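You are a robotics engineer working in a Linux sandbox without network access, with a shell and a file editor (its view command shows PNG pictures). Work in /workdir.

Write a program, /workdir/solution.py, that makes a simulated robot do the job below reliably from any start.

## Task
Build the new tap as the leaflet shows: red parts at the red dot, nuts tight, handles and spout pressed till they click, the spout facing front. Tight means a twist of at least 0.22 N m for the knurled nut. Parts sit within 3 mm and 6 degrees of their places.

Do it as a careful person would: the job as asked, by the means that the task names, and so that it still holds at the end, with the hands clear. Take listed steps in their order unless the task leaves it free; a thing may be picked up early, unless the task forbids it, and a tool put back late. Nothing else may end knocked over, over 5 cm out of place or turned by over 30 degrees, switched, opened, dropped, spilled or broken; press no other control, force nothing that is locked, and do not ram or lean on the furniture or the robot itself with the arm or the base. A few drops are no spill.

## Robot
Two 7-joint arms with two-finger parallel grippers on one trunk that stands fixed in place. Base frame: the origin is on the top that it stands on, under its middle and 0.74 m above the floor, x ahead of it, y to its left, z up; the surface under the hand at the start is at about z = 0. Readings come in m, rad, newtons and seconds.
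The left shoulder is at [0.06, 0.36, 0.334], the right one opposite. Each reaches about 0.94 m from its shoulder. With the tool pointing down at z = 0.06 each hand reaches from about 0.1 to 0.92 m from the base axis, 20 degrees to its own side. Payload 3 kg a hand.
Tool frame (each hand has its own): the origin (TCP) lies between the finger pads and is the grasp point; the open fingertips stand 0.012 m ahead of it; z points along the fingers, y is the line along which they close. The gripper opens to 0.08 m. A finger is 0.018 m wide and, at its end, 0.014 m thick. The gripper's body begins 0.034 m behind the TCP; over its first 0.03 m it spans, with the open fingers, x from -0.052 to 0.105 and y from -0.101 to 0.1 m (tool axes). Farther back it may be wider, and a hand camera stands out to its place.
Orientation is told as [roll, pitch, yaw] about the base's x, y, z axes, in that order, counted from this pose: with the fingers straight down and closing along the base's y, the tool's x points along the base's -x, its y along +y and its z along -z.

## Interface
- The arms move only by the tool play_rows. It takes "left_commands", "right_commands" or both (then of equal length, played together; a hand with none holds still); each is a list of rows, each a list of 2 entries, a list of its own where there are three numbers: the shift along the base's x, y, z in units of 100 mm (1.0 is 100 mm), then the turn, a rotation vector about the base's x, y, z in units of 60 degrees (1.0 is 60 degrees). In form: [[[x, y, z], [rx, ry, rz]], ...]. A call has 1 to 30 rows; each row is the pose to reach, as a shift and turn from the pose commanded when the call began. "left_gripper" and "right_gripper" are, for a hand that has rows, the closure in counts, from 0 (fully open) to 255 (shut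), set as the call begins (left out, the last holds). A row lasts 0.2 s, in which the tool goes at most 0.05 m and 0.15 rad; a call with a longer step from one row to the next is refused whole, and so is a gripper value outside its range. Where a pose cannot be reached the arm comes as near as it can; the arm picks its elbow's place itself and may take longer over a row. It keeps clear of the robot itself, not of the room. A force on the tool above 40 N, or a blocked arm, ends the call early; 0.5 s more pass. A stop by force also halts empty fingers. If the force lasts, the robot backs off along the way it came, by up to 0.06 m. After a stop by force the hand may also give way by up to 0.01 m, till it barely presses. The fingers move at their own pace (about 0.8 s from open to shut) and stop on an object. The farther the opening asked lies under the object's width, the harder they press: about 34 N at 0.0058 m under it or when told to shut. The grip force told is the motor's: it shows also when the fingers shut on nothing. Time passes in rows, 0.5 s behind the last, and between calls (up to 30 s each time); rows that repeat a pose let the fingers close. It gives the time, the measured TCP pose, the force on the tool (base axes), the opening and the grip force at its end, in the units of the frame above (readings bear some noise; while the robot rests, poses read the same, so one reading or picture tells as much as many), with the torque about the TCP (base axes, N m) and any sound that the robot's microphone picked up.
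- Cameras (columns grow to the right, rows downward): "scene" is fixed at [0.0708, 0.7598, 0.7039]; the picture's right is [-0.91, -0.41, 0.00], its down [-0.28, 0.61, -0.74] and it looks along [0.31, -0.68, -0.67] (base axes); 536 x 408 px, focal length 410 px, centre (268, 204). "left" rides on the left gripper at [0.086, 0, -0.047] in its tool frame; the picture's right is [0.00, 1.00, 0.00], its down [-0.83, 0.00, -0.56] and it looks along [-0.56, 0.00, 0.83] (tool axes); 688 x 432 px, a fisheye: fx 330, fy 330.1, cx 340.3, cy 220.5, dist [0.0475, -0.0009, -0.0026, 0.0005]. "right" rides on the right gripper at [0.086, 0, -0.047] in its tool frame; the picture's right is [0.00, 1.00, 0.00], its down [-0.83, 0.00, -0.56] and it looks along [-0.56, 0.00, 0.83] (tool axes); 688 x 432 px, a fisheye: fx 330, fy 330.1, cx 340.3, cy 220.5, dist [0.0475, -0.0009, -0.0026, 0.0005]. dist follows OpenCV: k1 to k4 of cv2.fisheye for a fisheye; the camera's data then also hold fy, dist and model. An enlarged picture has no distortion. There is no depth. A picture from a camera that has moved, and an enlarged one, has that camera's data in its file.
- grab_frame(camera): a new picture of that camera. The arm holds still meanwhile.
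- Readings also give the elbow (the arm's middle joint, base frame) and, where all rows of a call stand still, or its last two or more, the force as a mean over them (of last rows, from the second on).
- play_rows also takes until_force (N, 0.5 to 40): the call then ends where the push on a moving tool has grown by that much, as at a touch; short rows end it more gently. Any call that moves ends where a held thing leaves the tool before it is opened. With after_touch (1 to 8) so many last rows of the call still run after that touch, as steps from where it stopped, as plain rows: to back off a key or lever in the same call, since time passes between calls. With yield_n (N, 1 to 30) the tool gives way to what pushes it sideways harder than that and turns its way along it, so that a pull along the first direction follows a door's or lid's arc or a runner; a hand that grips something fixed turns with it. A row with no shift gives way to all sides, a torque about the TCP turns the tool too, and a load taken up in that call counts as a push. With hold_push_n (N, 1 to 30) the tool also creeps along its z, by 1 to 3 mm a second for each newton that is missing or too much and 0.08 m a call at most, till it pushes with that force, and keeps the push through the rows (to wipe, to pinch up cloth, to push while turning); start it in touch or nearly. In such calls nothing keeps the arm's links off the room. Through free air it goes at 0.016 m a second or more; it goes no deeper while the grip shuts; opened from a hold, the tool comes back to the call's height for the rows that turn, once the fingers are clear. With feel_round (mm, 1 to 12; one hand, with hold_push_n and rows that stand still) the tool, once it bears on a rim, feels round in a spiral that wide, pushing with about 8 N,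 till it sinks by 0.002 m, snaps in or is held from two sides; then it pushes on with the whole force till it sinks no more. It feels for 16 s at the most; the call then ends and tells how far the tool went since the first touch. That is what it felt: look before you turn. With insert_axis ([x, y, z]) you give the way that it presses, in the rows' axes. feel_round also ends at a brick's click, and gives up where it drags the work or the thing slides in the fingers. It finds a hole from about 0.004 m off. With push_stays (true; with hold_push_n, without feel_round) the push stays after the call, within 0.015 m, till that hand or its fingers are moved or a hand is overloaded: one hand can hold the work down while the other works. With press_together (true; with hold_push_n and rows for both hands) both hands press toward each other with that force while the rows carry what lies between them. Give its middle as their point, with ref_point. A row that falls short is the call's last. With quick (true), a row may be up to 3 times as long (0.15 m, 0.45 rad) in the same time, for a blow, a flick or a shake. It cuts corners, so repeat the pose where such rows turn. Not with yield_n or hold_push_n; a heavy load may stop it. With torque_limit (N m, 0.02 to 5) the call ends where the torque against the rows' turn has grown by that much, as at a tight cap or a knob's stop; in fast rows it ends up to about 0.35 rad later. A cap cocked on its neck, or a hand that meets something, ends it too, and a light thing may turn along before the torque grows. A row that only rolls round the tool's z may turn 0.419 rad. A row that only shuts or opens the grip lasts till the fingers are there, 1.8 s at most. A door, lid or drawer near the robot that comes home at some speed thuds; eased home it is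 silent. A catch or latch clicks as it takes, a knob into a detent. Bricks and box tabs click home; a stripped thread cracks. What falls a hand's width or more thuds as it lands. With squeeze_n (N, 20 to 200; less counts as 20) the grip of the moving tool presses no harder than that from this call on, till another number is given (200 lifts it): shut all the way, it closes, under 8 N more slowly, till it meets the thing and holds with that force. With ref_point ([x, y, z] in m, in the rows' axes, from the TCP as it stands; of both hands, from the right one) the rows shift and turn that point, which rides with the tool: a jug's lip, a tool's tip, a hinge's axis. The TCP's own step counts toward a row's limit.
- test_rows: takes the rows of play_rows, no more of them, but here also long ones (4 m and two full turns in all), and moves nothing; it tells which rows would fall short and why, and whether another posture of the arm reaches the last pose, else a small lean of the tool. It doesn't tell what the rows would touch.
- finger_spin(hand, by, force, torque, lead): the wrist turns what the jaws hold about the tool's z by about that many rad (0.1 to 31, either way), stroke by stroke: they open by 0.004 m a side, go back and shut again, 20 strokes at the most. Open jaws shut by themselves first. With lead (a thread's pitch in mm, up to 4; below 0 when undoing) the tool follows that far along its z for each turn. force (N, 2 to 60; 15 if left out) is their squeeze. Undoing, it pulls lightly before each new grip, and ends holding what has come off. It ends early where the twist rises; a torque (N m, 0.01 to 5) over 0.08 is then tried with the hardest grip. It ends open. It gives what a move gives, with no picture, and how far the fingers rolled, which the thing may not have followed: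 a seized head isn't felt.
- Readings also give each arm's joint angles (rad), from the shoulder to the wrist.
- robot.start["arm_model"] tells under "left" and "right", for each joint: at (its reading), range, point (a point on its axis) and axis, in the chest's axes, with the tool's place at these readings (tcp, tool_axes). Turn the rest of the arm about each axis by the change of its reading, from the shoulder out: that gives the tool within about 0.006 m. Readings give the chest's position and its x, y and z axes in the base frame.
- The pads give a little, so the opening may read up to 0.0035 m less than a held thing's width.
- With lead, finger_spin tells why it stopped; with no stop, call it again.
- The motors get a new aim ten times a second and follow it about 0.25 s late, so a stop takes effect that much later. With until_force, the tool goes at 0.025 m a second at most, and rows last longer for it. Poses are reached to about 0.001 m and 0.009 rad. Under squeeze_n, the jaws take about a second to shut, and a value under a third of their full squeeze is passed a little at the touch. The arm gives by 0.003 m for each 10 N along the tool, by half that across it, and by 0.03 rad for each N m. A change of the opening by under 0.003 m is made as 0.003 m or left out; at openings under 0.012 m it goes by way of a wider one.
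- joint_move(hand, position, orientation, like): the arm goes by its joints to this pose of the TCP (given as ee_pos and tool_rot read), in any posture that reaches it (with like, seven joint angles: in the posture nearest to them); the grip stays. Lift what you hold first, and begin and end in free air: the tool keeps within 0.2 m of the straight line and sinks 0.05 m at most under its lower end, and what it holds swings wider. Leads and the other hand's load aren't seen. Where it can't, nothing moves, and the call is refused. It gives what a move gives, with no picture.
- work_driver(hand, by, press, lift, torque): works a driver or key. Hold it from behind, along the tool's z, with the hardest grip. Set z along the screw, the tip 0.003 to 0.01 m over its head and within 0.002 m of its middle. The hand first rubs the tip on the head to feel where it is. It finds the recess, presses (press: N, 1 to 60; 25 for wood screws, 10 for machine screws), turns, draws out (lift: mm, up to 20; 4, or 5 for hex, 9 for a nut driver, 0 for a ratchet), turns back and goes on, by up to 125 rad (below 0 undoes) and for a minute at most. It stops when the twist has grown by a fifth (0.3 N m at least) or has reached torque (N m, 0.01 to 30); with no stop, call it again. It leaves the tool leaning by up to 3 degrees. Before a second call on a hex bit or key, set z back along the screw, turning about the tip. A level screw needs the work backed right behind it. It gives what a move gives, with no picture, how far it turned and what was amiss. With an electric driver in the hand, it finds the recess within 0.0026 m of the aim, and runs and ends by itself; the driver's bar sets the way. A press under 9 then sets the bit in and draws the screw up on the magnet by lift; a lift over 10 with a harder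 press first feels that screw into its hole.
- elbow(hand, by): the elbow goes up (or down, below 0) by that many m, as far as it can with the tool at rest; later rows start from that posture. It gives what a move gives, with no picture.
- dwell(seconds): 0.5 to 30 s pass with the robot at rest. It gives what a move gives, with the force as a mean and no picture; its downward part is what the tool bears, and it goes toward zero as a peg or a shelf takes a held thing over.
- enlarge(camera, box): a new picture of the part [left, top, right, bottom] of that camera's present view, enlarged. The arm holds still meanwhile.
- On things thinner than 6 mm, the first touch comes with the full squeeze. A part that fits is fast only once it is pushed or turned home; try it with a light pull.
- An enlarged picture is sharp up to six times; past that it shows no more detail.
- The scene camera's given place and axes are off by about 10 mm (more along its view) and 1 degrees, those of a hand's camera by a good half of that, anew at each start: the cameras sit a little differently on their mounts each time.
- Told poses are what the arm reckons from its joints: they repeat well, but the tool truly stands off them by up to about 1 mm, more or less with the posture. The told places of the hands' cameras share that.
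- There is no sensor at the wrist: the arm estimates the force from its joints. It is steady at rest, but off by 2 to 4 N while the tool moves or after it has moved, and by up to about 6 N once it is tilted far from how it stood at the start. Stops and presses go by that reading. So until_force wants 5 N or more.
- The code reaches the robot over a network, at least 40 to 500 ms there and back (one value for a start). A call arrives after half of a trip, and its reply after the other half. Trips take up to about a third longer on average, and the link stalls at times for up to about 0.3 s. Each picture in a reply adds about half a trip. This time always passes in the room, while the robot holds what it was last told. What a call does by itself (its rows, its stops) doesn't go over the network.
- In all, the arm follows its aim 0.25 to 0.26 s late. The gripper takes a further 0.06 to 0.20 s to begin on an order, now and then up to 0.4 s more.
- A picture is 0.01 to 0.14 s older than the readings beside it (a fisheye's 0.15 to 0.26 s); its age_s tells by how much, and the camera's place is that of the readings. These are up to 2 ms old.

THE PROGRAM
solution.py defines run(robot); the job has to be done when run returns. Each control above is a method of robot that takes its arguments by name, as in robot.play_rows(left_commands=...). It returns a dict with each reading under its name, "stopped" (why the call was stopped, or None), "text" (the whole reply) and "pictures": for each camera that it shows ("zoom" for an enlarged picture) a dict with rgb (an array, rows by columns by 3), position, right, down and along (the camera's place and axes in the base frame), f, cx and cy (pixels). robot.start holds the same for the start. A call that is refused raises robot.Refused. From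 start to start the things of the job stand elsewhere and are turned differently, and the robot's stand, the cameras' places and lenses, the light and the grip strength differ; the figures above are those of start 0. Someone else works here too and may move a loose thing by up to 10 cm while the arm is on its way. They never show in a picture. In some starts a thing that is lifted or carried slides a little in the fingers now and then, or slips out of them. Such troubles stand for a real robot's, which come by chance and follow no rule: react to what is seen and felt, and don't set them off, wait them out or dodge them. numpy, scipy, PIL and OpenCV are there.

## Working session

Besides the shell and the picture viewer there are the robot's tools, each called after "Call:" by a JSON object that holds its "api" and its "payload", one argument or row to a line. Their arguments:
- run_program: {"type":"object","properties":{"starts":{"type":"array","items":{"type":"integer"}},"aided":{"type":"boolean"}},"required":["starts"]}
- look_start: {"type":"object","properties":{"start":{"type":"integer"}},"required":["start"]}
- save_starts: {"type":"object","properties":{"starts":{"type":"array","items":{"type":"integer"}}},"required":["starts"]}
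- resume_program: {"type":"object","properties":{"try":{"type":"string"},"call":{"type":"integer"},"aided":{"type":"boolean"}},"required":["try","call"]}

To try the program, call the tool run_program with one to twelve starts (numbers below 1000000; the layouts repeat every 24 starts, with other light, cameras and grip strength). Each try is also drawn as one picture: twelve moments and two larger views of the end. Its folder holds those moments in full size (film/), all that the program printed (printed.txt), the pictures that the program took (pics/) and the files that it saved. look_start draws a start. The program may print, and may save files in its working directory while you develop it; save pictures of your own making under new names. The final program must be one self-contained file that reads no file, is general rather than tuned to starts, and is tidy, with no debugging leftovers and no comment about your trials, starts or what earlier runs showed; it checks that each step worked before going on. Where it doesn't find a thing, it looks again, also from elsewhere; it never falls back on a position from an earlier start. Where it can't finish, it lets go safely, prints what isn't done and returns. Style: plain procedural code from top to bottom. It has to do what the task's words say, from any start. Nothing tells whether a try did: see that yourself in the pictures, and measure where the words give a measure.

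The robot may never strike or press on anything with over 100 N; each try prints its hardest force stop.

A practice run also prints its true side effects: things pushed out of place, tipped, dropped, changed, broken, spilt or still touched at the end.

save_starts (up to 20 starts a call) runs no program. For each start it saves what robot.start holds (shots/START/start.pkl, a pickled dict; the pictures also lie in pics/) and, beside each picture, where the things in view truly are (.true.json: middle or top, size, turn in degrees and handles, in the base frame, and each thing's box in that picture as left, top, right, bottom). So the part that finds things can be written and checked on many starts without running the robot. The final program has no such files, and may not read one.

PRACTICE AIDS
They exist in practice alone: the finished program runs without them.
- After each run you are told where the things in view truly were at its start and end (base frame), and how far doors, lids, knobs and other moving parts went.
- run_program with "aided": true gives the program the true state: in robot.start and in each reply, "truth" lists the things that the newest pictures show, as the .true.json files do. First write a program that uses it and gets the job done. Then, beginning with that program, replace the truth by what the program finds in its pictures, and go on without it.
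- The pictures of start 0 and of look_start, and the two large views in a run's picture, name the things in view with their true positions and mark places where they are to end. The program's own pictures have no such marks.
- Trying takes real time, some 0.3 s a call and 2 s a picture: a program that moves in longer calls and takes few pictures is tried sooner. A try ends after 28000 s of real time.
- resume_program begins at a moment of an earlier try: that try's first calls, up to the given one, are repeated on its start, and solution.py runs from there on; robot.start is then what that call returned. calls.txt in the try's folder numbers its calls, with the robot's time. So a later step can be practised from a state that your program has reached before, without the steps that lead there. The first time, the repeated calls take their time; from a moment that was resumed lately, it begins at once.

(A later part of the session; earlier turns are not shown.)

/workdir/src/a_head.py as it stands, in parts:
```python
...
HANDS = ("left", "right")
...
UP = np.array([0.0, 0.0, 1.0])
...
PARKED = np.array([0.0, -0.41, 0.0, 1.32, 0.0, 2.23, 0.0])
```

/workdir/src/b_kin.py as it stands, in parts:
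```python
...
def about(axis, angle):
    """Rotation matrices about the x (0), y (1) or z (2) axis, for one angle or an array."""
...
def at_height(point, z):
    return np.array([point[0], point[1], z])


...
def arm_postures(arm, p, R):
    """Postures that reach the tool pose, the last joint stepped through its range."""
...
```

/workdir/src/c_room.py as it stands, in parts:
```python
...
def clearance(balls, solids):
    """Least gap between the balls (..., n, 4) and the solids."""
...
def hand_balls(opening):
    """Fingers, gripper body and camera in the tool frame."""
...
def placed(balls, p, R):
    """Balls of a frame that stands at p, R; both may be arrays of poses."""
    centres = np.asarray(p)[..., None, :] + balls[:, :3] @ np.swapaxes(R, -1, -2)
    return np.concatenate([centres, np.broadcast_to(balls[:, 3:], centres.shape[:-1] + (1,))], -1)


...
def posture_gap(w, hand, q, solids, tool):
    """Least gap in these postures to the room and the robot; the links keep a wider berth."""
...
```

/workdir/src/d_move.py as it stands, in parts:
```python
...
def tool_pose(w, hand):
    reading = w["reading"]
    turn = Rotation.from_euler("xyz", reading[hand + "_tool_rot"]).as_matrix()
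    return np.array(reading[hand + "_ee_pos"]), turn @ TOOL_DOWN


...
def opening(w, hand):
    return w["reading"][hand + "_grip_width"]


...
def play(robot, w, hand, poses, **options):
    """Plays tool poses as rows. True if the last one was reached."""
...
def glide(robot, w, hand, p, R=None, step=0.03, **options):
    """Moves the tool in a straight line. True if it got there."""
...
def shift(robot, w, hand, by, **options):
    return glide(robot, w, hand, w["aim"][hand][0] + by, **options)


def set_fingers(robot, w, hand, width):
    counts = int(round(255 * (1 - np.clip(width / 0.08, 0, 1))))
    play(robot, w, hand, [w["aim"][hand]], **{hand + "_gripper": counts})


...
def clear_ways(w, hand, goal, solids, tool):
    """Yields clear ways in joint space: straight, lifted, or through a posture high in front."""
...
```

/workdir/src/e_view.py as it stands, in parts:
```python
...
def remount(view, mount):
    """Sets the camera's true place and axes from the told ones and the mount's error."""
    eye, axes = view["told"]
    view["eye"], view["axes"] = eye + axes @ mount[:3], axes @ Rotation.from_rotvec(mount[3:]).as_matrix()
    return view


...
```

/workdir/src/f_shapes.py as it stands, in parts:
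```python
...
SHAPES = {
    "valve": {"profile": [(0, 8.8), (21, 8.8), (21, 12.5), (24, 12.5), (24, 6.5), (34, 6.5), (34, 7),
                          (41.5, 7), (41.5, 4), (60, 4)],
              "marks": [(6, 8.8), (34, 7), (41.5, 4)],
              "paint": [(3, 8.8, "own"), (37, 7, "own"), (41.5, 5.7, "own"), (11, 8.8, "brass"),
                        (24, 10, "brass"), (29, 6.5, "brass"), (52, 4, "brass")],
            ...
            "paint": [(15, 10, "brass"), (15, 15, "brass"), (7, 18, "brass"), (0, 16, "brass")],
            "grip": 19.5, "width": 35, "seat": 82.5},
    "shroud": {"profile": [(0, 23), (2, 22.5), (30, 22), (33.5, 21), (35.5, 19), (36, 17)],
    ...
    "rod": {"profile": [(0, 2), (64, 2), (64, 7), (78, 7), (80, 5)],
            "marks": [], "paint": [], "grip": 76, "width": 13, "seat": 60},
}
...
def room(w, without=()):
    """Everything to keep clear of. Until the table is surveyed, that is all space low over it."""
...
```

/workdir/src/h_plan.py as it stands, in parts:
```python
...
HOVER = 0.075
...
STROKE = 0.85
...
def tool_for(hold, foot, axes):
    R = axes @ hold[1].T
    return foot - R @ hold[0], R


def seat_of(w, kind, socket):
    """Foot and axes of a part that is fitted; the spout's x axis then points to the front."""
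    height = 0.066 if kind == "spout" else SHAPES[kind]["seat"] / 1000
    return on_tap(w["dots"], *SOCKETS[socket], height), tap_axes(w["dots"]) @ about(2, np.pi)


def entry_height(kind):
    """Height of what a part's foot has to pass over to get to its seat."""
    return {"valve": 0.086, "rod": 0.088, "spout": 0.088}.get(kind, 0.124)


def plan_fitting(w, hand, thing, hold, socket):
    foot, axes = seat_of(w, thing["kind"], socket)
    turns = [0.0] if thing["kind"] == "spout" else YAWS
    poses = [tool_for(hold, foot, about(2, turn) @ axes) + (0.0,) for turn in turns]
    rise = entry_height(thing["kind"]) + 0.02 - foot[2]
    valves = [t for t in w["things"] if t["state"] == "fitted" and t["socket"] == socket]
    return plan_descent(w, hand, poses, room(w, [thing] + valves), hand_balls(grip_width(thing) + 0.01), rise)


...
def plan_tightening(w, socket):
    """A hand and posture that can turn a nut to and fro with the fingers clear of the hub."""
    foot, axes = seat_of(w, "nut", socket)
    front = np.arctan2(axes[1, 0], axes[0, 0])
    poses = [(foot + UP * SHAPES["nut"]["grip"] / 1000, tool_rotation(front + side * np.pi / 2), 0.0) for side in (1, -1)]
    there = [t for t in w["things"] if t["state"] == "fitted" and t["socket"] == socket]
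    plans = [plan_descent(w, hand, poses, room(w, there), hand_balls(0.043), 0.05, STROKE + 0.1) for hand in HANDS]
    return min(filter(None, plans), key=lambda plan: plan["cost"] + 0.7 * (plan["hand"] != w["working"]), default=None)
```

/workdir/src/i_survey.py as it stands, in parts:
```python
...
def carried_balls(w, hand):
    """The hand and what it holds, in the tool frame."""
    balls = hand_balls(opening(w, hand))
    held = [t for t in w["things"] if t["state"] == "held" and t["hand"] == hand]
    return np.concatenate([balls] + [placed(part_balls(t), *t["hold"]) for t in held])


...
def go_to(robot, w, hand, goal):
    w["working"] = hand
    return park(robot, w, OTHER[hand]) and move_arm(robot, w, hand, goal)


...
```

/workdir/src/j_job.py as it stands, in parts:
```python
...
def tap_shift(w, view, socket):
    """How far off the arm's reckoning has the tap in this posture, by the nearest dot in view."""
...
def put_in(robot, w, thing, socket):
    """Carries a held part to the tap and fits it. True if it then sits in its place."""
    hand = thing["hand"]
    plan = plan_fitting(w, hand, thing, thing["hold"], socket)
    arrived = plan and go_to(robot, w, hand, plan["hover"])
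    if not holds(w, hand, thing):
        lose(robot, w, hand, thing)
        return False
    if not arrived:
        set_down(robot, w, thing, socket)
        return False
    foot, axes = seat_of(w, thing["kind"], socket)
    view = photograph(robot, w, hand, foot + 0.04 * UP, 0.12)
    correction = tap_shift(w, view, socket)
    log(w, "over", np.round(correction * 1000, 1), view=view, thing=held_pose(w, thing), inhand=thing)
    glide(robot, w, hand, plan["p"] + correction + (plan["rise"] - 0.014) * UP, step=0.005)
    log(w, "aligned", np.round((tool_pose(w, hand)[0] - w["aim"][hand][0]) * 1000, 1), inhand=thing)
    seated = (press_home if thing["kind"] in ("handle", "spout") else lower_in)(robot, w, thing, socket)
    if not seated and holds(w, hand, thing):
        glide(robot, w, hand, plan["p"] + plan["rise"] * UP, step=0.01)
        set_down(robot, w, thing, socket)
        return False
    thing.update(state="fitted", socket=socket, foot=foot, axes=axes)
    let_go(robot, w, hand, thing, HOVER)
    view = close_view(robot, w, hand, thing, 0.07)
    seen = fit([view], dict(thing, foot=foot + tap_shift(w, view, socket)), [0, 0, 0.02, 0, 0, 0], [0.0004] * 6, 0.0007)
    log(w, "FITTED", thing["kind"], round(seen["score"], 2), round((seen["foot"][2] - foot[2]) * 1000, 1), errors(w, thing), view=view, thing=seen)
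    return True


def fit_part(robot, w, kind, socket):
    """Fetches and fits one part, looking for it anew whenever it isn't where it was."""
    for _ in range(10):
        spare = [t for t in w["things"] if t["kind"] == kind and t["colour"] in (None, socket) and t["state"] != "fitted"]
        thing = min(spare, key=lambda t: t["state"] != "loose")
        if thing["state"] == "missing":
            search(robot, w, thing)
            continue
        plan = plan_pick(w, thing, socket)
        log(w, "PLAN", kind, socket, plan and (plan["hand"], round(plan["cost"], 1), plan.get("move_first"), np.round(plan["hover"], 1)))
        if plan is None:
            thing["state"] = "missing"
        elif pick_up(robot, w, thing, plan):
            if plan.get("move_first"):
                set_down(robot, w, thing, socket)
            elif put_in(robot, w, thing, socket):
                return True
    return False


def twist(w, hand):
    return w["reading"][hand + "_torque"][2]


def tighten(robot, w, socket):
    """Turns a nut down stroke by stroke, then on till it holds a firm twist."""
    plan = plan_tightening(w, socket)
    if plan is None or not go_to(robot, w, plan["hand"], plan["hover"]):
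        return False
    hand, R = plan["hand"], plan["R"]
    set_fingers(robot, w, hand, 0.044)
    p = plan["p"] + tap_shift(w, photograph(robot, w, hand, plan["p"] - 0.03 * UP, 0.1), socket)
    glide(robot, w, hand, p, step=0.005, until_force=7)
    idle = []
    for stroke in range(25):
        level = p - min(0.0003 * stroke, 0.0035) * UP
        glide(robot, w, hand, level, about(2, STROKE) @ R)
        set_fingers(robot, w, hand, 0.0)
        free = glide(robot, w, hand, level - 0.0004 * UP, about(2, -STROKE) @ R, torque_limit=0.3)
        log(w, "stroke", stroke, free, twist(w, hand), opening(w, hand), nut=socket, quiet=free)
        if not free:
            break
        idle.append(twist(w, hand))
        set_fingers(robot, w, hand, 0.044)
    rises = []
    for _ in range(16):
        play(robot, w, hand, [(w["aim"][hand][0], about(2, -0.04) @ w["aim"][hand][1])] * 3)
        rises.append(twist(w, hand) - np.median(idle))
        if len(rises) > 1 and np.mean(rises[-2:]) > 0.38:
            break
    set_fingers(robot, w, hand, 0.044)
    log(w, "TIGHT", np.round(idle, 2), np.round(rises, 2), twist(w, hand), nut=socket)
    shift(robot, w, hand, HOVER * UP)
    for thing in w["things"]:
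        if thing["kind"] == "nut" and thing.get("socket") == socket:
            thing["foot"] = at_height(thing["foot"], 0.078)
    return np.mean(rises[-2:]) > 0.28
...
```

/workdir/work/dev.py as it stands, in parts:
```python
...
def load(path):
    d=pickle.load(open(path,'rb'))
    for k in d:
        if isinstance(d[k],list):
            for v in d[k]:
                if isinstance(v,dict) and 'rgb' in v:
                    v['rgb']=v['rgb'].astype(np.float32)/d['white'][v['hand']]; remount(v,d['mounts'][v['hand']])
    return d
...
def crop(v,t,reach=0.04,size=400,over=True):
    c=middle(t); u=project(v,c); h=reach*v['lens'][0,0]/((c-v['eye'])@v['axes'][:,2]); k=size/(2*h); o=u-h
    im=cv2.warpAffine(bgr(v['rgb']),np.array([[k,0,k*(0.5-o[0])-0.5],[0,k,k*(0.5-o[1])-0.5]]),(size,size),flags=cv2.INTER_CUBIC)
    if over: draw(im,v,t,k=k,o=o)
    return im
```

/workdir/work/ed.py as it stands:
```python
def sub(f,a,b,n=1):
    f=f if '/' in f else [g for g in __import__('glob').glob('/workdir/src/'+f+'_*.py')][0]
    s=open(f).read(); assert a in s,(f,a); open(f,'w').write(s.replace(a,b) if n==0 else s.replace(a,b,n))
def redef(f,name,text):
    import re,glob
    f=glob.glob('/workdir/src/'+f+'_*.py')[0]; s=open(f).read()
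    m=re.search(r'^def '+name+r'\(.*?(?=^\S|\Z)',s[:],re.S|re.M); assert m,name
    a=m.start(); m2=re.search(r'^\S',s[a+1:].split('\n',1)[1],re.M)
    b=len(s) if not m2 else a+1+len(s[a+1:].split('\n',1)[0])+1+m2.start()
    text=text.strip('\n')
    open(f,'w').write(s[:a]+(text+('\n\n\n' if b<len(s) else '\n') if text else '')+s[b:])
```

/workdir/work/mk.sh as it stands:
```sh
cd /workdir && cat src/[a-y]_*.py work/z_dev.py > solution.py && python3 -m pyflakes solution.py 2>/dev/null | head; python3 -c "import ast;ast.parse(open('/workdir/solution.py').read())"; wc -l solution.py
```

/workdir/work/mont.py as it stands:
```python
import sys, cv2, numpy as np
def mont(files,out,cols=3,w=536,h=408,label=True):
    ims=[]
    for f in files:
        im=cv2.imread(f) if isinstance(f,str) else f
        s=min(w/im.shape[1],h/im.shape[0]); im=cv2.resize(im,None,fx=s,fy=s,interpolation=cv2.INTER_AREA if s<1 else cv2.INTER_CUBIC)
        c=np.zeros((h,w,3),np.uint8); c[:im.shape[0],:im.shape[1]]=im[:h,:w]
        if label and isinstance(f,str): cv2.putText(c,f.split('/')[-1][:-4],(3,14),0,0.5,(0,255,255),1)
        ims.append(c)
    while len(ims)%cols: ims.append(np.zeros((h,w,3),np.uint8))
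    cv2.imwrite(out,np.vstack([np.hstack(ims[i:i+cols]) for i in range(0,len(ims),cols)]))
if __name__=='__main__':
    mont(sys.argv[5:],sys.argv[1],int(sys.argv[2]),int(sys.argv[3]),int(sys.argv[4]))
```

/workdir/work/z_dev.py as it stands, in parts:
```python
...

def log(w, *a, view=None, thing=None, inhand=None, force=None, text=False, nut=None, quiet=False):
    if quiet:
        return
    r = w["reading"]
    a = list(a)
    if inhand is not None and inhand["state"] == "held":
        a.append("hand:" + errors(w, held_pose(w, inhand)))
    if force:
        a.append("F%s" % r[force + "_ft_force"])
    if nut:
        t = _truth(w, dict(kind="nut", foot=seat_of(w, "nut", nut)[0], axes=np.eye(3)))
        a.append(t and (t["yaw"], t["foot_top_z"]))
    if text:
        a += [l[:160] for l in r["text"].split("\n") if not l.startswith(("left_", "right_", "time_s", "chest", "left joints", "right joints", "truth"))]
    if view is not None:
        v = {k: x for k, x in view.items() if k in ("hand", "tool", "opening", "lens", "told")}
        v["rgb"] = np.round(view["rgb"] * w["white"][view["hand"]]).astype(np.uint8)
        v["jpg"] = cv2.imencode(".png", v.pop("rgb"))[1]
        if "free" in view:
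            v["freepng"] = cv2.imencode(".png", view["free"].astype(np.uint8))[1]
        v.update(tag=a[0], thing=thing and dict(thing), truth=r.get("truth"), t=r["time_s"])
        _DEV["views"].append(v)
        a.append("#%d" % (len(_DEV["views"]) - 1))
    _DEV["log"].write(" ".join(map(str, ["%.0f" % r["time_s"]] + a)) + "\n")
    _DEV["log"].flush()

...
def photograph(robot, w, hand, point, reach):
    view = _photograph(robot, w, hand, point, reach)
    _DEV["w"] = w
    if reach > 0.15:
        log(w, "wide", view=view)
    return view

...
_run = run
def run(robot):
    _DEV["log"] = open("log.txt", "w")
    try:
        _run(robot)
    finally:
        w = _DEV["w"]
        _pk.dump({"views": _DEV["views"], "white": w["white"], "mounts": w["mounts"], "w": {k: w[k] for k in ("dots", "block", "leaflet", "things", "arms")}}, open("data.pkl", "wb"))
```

```bash
cd /workdir && grep -v wide runs/019_start1/log.txt | cut -c1-260 | tail -22; echo; grep -v wide runs/019_start2/log.txt | cut -c1-260 | tail -12
```

```text
132 lowered 0.4 hand:err[-0.6 -0.5 -0.4] F[1.4, 0.9, 2.2]
134 FITTED valve 0.31 0.4 err[ 0.  -0.2  0. ] #11
134 PLAN nut red ('right', np.float64(0.2), None, array([ 1.4,  0.2, -0.2,  2.6,  0.1,  0.4,  1.8]))
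141 close 0.52 err[ 0.2 -0.9  0.5] #12
146 gripped 0.0343 42.9 off [-0.1  0.5  0.3] hand:err[-0.  -1.1  0.5]
148 lifted 0.0343 hand:err[ 0.2 -0.4 -0.3]
153 over [-0.1  0.4  0. ] hand:err[-0.1  0.1  0.3] #13
154 aligned [ 0.2 -0.1 -0.2] hand:err[ 0.2  0.2 -0.3]
159 lowered 0.1 hand:err[ 0.4  0.4 -0.1] F[3.0, 2.3, 1.6]
161 FITTED nut 0.44 -0.4 err[0.3 0.4 0. ] #14
277 stroke 11 False 0.08 0.0343 (1.0, [0.078, 0.093])
281 TIGHT [ 0.    0.06  0.04  0.09 -0.05  0.04 -0.07  0.02  0.01 -0.03  0.04] [0.53 0.59] -0.03 (-1.0, [0.078, 0.093])
282 PLAN nut blue ('right', np.float64(1.3), None, array([ 1.3,  0.5,  0. ,  2. , -0. ,  0.6, -0.7]))
285 close 0.56 err[ 0.  -0.1  0.5] #15
290 gripped 0.0343 43.0 off [0.3 0.4 0.3] hand:err[ 0.6 -0.3  0.5]
292 lifted 0.0343 hand:err[-0.3 -0.  -0.3]
294 over [ 0.2 -0.3  0. ] hand:err[-0.3 -0.4 -1.3] #16
296 aligned [-0.3  0.5  0. ] hand:err[ 0.  -0.4 -1.5]
300 lowered 1.5 hand:err[-0.3 -0.  -1.5] F[-0.1, -0.8, 1.3]
302 FITTED nut 0.38 -0.8 err[ 0.  -0.2  0. ] #17
321 stroke 0 False -0.17 0.035 (-96.0, [0.082, 0.097])
342 TIGHT [] [nan nan nan nan nan nan nan nan nan nan nan nan nan nan nan nan] -0.11 (-133.0, [0.082, 0.097])

149 lowered 0.2 hand:err[-0.2  0.  -0.2] F[-0.4, 2.5, 0.0]
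151 FITTED valve 0.35 -0.4 err[-0.1  0.   0. ] #11
151 PLAN nut red ('left', np.float64(0.1), None, array([ 0.5,  0.1,  0.1,  2.8, -0. ,  0.3, -1.1]))
159 close 0.54 err[-0.1  0.   0.5] #12
165 gripped 0.0344 27.8 off [ 0.4  0.3 -0.1] hand:err[-0.4  0.1  0.5]
167 lifted 0.0344 hand:err[-0.3 -0.2  0.4]
172 over [ 0.1 -0.1  0. ] hand:err[-0.4  0.3 -0.3] #13
174 aligned [-0.4  0.3  0.1] hand:err[-0.3  0.5  0.4]
178 lowered 0.6 hand:err[-0.1  1.  -0.6] F[0.7, 0.6, -2.4]
180 FITTED nut 0.45 -1.2 err[0.3 0.7 0. ] #14
300 stroke 11 False -0.12 0.035 (-4.0, [0.078, 0.093])
323 TIGHT [-0.11 -0.16 -0.17 -0.14 -0.01 -0.04 -0.03 -0.05  0.    0.04  0.02] [ 0.12  0.13  0.15  0.1   0.1   0.04  0.01 -0.12  0.   -0.22  0.2   0.21  0.34  0.35  0.28  0.28] -0.04 (-6.0, [0.078, 0.093])
```

```bash
cd /workdir && grep -l finger_spin runs/*/calls.txt; ls runs | tr '\n' ' '; sed -n 100,112p runs/019_start2/calls.txt | cut -c1-200; ls runs/019_start2 runs/019_start2/film; cat runs/019_start0/printed.txt | head -5
```

```text
runs/008_start3/calls.txt
002_start1 004_start3 005_start3 006_start3 007_start3 008_start3 009_start3 010_start3 011_start3 012_start3 013_start3 014_start3 015_start29 015_start41 016_start41 017_start25 017_start26 017_start30 017_start34 017_start40 017_start41 017_start43 017_start44 018_start3 019_start0 019_start1 019_start2 100 172.1 s enlarge
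101 173.6 s play_rows
102 178.0 s play_rows
103 179.1 s play_rows
104 180.4 s play_rows
105 180.7 s enlarge
106 182.6 s joint_move
107 183.5 s play_rows
108 183.7 s enlarge
109 186.8 s play_rows
110 189.0 s play_rows
111 190.8 s play_rows
112 194.2 s play_rows
runs/019_start2:
calls.txt
data.pkl
film
film.png
log.txt
pics
printed.txt
solution.py

runs/019_start2/film:
00_0s.png
01_20s.png
02_43s.png
03_60s.png
04_77s.png
05_104s.png
06_128s.png
07_161s.png
08_189s.png
09_227s.png
10_283s.png
11_329s.png
Not done: spout spout
```

View /workdir/runs/019_start0/film.png

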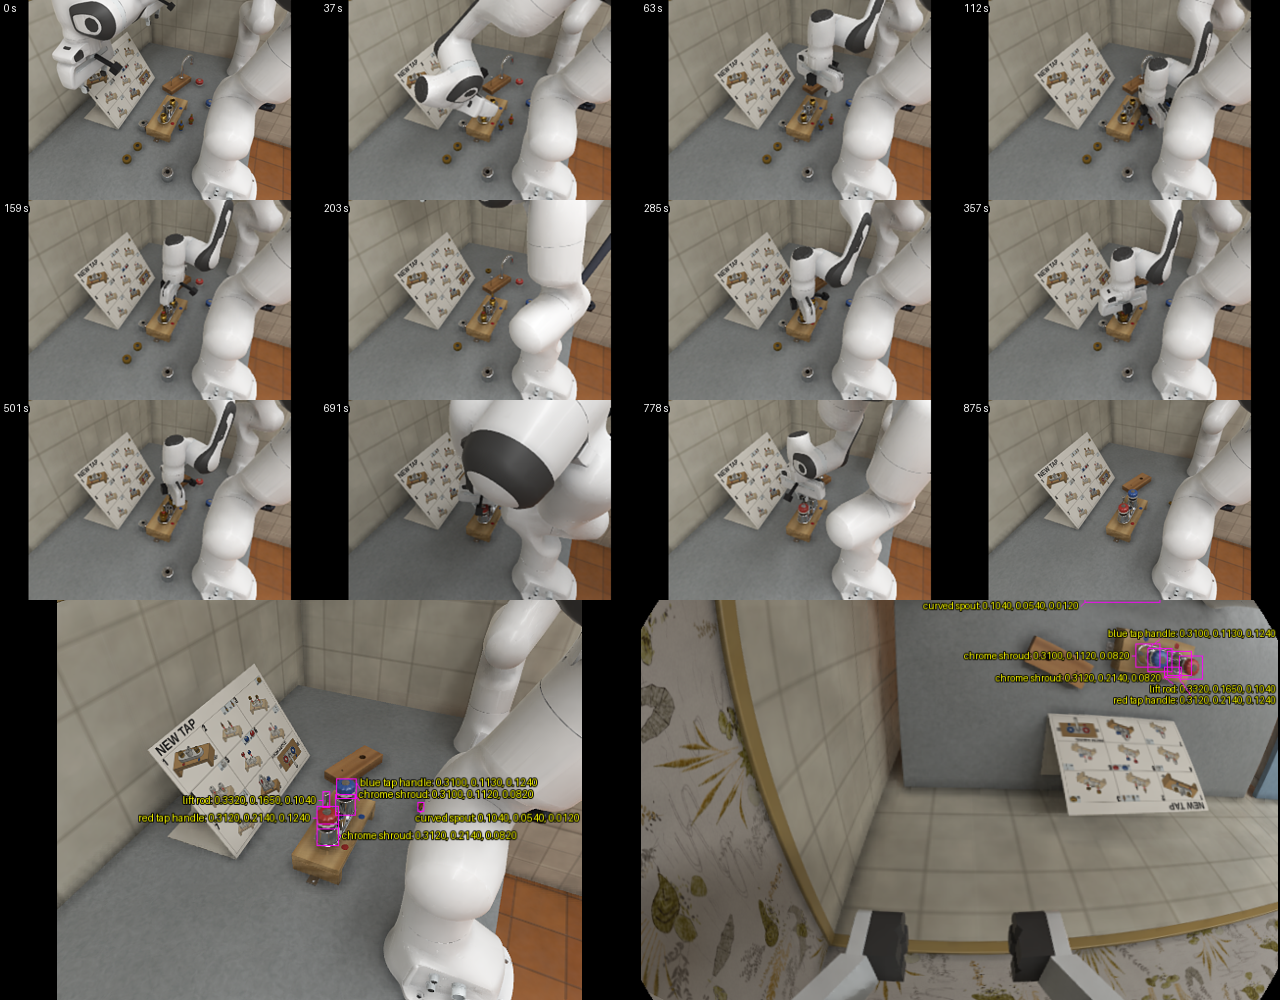

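```bash
cd /workdir && grep -n -B3 -A8 finger_spin runs/008_start3/solution.py | head -50; grep -n -i -A3 "spin\|rolled" runs/008_start3/printed.txt runs/008_start3/log.txt 2>/dev/null| cut -c1-400 | head -20; tail -32 runs/019_start0/calls.txt | head -12
```

```text
84-    move(h,at(B['red'],0.16),down(-1.57)); move(h,at(B['red'],0.148),down(-1.57),hold=1); short(h,'over'); tr('nut'); inhand(h)
85-    move(h,at(B['red'],0.09),down(-1.57),step=0.003,until_force=6); short(h,'in'); tr('nut','red valve'); inhand(h)
86-    for k in range(4):
87:        upd(robot.finger_spin(hand=h,by=3.0,lead=1.5,torque=0.3)); short(h,'spin'); tr('nut','red valve')
88-    inhand(h)
runs/008_start3/printed.txt:34:spin left t 49.8 p [0.2873, 0.0374, 0.1014] rot [0.0, -0.002, 1.709] F [1.6, 1.6, 1.1] T [-0.09, 0.08, 0.33] w 0.0544 gf 0.1 q [-0.042, 0.119, 0.937, 2.735, -0.281, 0.351, -3.417]
runs/008_start3/printed.txt:35:   >> fingers rolled: 3.002
runs/008_start3/printed.txt-36-   >> strokes: 2
runs/008_start3/printed.txt-37-      truth red valve [0.288, 0.037, 0.094] -114.0 0 [0.064, 0.124] {}
runs/008_start3/printed.txt-38-      truth knurled nut [0.287, 0.037, 0.089] 66.0 0 [0.082, 0.097] {}
--
runs/008_start3/printed.txt:40:spin left t 73.8 p [0.2873, 0.0372, 0.1005] rot [-0.002, -0.002, 1.847] F [-1.8, 0.8, 0.4] T [0.01, -0.09, 0.15] w 0.0545 gf 0.1 q [-0.318, 0.216, 1.161, 2.716, -0.545, 0.393, -3.091]
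runs/008_start3/printed.txt:41:   >> fingers rolled: 3.002
runs/008_start3/printed.txt-42-   >> strokes: 3
runs/008_start3/printed.txt-43-      truth red valve [0.288, 0.037, 0.094] -114.0 0 [0.064, 0.124] {}
runs/008_start3/printed.txt-44-      truth knurled nut [0.287, 0.037, 0.089] -105.0 0 [0.081, 0.096] {}
--
runs/008_start3/printed.txt:46:spin left t 86.2 p [0.2722, 0.0388, 0.0983] rot [0.009, -0.015, 2.887] F [-0.1, 1.6, 1.4] T [-0.13, 0.28, 0.19] w 0.08 gf 0.1 q [-0.14, 0.126, 1.052, 2.761, -0.281, 0.337, -2.22]
runs/008_start3/printed.txt-47-   >> stops so far: 1, the hardest at 60 N
runs/008_start3/printed.txt-48-   >> stopped: the force on the tool passed its limit at 60 N (the readings are from after the stop); the commanded pose is now the measured one
runs/008_start3/printed.txt:49:   >> fingers rolled: 0.524
runs/008_start3/printed.txt-50-   >> strokes: 1
runs/008_start3/printed.txt-51-      truth red valve [0.288, 0.037, 0.094] -114.0 0 [0.064, 0.124] {}
runs/008_start3/printed.txt-52-      truth knurled nut [0.287, 0.037, 0.088] -135.0 0 [0.081, 0.096] {}
--
373 810.4 s joint_move
374 811.9 s play_rows
375 814.7 s play_rows
376 816.1 s play_rows
377 817.6 s play_rows
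378 821.1 s joint_move
379 824.4 s joint_move
380 827.1 s joint_move
381 829.2 s joint_move
382 830.8 s play_rows
383 831.3 s enlarge
384 835.2 s joint_move
```

```bash
cd /workdir && cat >> work/dev.py <<'EOF'
def loadrun(name):
    d=pickle.load(open('/workdir/runs/%s/data.pkl'%name,'rb'))
    for v in d['views']:
        v['rgb']=cv2.imdecode(v['jpg'],1).astype(np.float32)/d['white'][v['hand']]; remount(v,d['mounts'][v['hand']])
        if 'freepng' in v: v['free']=cv2.imdecode(v['freepng'],0).astype(np.float32)
    w=dict(d['w'],surveyed=True,working='left',unreachable=[],reading={h+'_joint angles':PARKED for h in HANDS},mounts=d['mounts'])
    w['reading'].update({h+'_grip_width':0.08 for h in HANDS})
    return d['views'],w
EOF
cat > work/t1.py <<'EOF'
exec(open('/workdir/work/dev.py').read())
V,w=loadrun('019_start0')
sp=w['things'][-1]; print(sp['hold']); sp['state']='held'
for hand in HANDS:
    p=plan_fitting(w,hand,sp,sp['hold'],'spout'); print(hand,p)
foot,axes=seat_of(w,'spout','spout'); p,R=tool_for(sp['hold'],foot,axes)
for s in room(w,[sp]): 
    g=clearance(placed(hand_balls(0.0275),p,R),[s])
    if g<0.02: print(g,s[:7])
cv2.imwrite('/workdir/work/o.png',np.vstack([np.hstack([crop(V[i],V[i]['thing'],r,330,o) for i,r in ((19,.04),(21,.05),(26,.04),(28,.05))]) for o in (0,1)]+[np.hstack([crop(V[i],V[i]['thing'],r,330,o) for i,r,o in ((33,.04,1),(35,.05,1),(36,.05,1),(38,.1,1))])]))
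EOF
python3 work/t1.py
```

```text
(array([ 0.0362, -0.0005,  0.1175]), array([[-0.9641, -0.0001, -0.2657],
       [-0.0012,  1.    ,  0.004 ],
       [ 0.2657,  0.0042, -0.9641]]))
left {'hand': 'left', 'p': array([0.3011, 0.164 , 0.1889]), 'R': array([[ 0.9639, -0.0186, -0.2657],
       [-0.0191, -0.9998,  0.0011],
       [-0.2657,  0.004 , -0.9641]]), 'hover': array([ 0.6343, -0.4611, -0.0285,  2.7865,  0.1613,  1.0443, -2.6477]), 'rise': np.float64(0.041999999999999996), 'cost': np.float64(0.362968460889142)}
right {'hand': 'right', 'p': array([0.3011, 0.164 , 0.1889]), 'R': array([[ 0.9639, -0.0186, -0.2657],
       [-0.0191, -0.9998,  0.0011],
       [-0.2657,  0.004 , -0.9641]]), 'hover': array([ 0.9465,  0.2683,  0.138 ,  1.9735,  0.2332,  1.0416, -2.1727]), 'rise': np.float64(0.041999999999999996), 'cost': np.float64(0.28463337387050675)}
```

```bash
cd /workdir && sed -n 362,376p runs/019_start0/calls.txt | tr '\n' ';'; cat > work/t1.py <<'EOF'
exec(open('/workdir/work/dev.py').read())
V,w=loadrun('019_start0')
sp=w['things'][-1]; sp['state']='held'; sp['hand']='left'
arm=w['arms']['left']
p,R=V[39]['tool']; qs=arm_postures(arm,p+0.075*UP,R); q=qs[np.linalg.norm(qs-[0.9,0.2,0.1,2.2,0.2,0.6,-1.1],axis=1).argmin()]
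w['reading']['left_joint angles']=q; w['reading']['left_grip_width']=0.0177
plan=plan_fitting(w,'left',sp,sp['hold'],'spout'); print(q,plan['hover'])
tool=carried_balls(w,'left')
print(posture_gap(w,'left',np.linspace(q,plan['hover'],30),room(w),tool))
print(len(list(clear_ways(w,'left',plan['hover'],room(w),tool))))
EOF
python3 work/t1.py
```

```text
362 788.1 s enlarge;363 789.8 s play_rows;364 792.6 s play_rows;365 794.2 s play_rows;366 795.9 s play_rows;367 798.5 s play_rows;368 799.0 s enlarge;369 801.1 s play_rows;370 802.8 s play_rows;371 804.4 s play_rows;372 806.0 s play_rows;373 810.4 s joint_move;374 811.9 s play_rows;375 814.7 s play_rows;376 816.1 s play_rows;[ 0.9511  0.1508  0.0598  2.1939  0.3333  0.6644 -1.1977] [ 0.6343 -0.4611 -0.0285  2.7865  0.1613  1.0443 -2.6477]
[ 0.078   0.0794  0.0808  0.0821  0.0833  0.0844  0.0853  0.0862  0.0869  0.0876  0.0881  0.086   0.08    0.0749  0.071   0.0646  0.0548  0.045   0.0355  0.0262  0.0172  0.0087  0.0011 -0.0048
 -0.0079 -0.0071 -0.0028  0.0033  0.0034  0.008 ]
0
```

View /workdir/work/o.png

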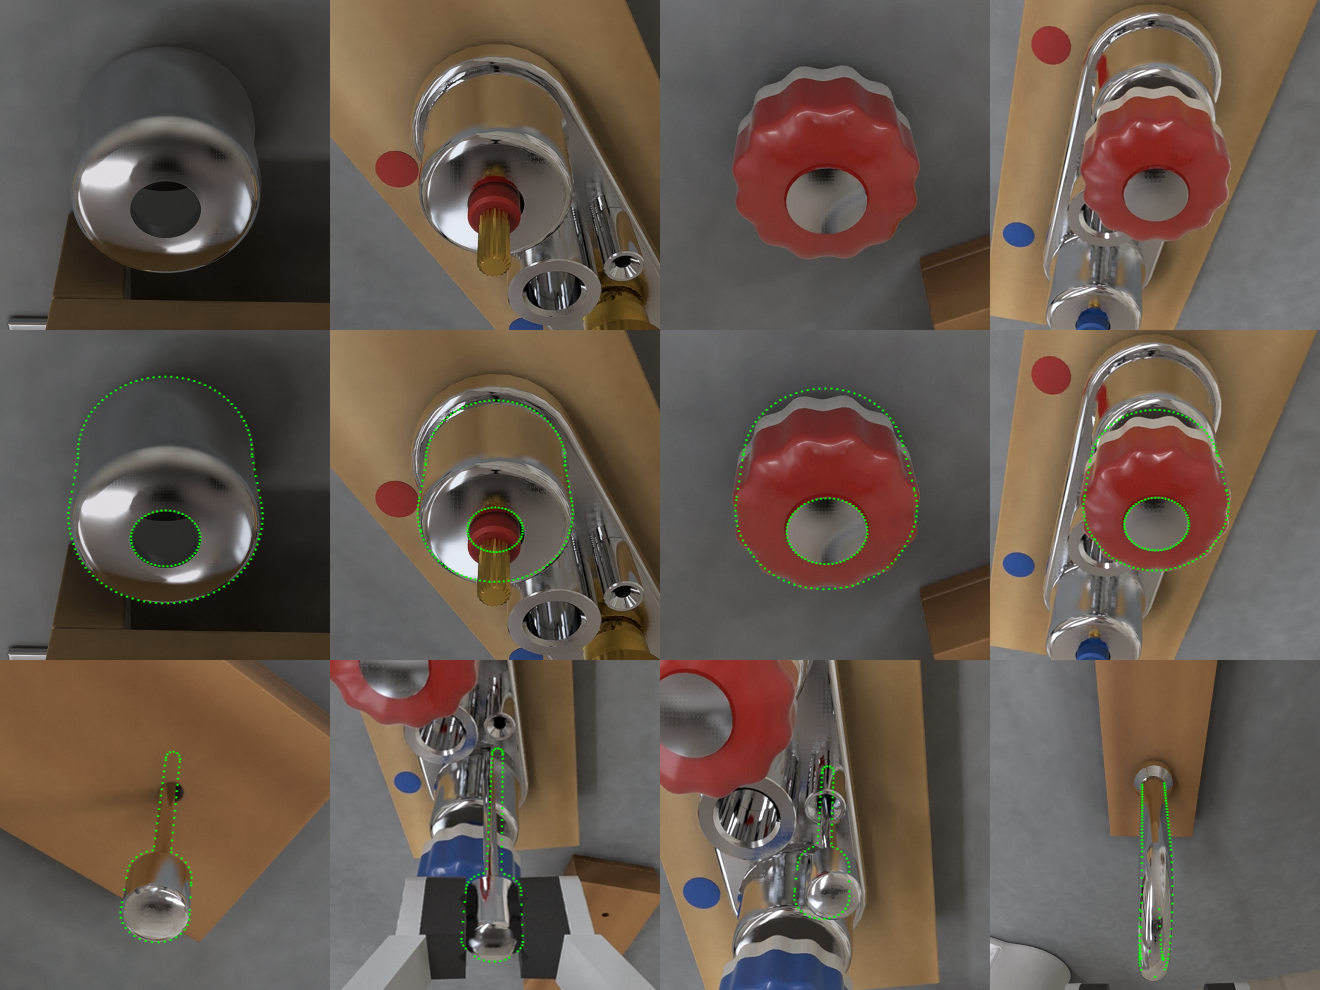

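```bash
cd /workdir && cat > work/e1.py <<'EOF'
exec(open('/workdir/work/ed.py').read())
sub('f','"grip": 76, "width": 13, "seat": 60','"grip": 76, "width": 13, "seat": 64')
sub('f','"grip": 19.5, "width": 35','"grip": 15.5, "width": 35')
sub('h','rise = entry_height(thing["kind"]) + 0.02 - foot[2]','rise = (0.16 if thing["kind"] in ("rod", "spout") else entry_height(thing["kind"]) + 0.02) - foot[2]')
sub('h','''poses = [(foot + UP * SHAPES["nut"]["grip"] / 1000, tool''','''poses = [(foot + 0.0195 * UP, tool''')
sub('j','plan["p"] + correction + (plan["rise"] - 0.014) * UP, step=0.005)','plan["p"] + correction + (entry_height(thing["kind"]) + 0.006 - foot[2]) * UP, step=0.005)')
redef('j','tighten','''
def tighten(robot, w, socket):
    """Turns a nut down stroke by stroke, till it has stopped the hand three times in a row."""
    plan = plan_tightening(w, socket)
    if plan is None or not go_to(robot, w, plan["hand"], plan["hover"]):
        return False
    hand, R = plan["hand"], plan["R"]
    set_fingers(robot, w, hand, 0.044)
    p = plan["p"] + tap_shift(w, photograph(robot, w, hand, plan["p"] - 0.03 * UP, 0.1), socket)
    glide(robot, w, hand, p, step=0.005, until_force=7)
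    stops = []
    while len(stops) < 26 and sum(stops[-4:]) < 3:
        level = p - min(0.0003 * len(stops), 0.0035) * UP
        glide(robot, w, hand, level, about(2, STROKE) @ R)
        set_fingers(robot, w, hand, 0.0)
        stops.append(not glide(robot, w, hand, level - 0.0004 * UP, about(2, -STROKE) @ R, torque_limit=0.32))
        log(w, "stroke", len(stops), round(Rotation.from_matrix(tool_pose(w, hand)[1] @ R.T).as_rotvec()[2], 2), twist(w, hand), opening(w, hand), nut=socket, quiet=not any(stops[-3:]))
        log(w, "sweep", sweep(robot, w, hand), nut=socket) if sum(stops[-4:]) == 3 and socket == "red" else 0
        set_fingers(robot, w, hand, 0.044)
    shift(robot, w, hand, HOVER * UP)
    for thing in w["things"]:
        if thing["kind"] == "nut" and thing.get("socket") == socket:
            thing["foot"] = at_height(thing["foot"], 0.078)
    return sum(stops[-4:]) == 3
''')
sub('j','''        if thing["state"] == "missing":
            search''','''        if thing["state"] == "missing":
            log(w, "search", quit=w.setdefault("searched", []).append(1) or len(w["searched"]) > 3)
            search''')
s=open('/workdir/work/z_dev.py').read()
s=s.replace('nut=None, quiet=False):\n','nut=None, quiet=False, quit=False):\n    if quit:\n        raise _Quit\n')
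s=s.replace('''        _run(robot)
''','''        _run(robot)
    except _Quit:
        print("quit")
''')
s+='''
class _Quit(Exception):
    pass

def sweep(robot, w, hand):
    out = []
    for _ in range(20):
        play(robot, w, hand, [(w["aim"][hand][0], about(2, -0.04) @ w["aim"][hand][1])])
        out.append(twist(w, hand))
    return np.array(out)
'''
open('/workdir/work/z_dev.py','w').write(s)
EOF
python3 work/e1.py && sh work/mk.sh
```

```text
1580 solution.py
```

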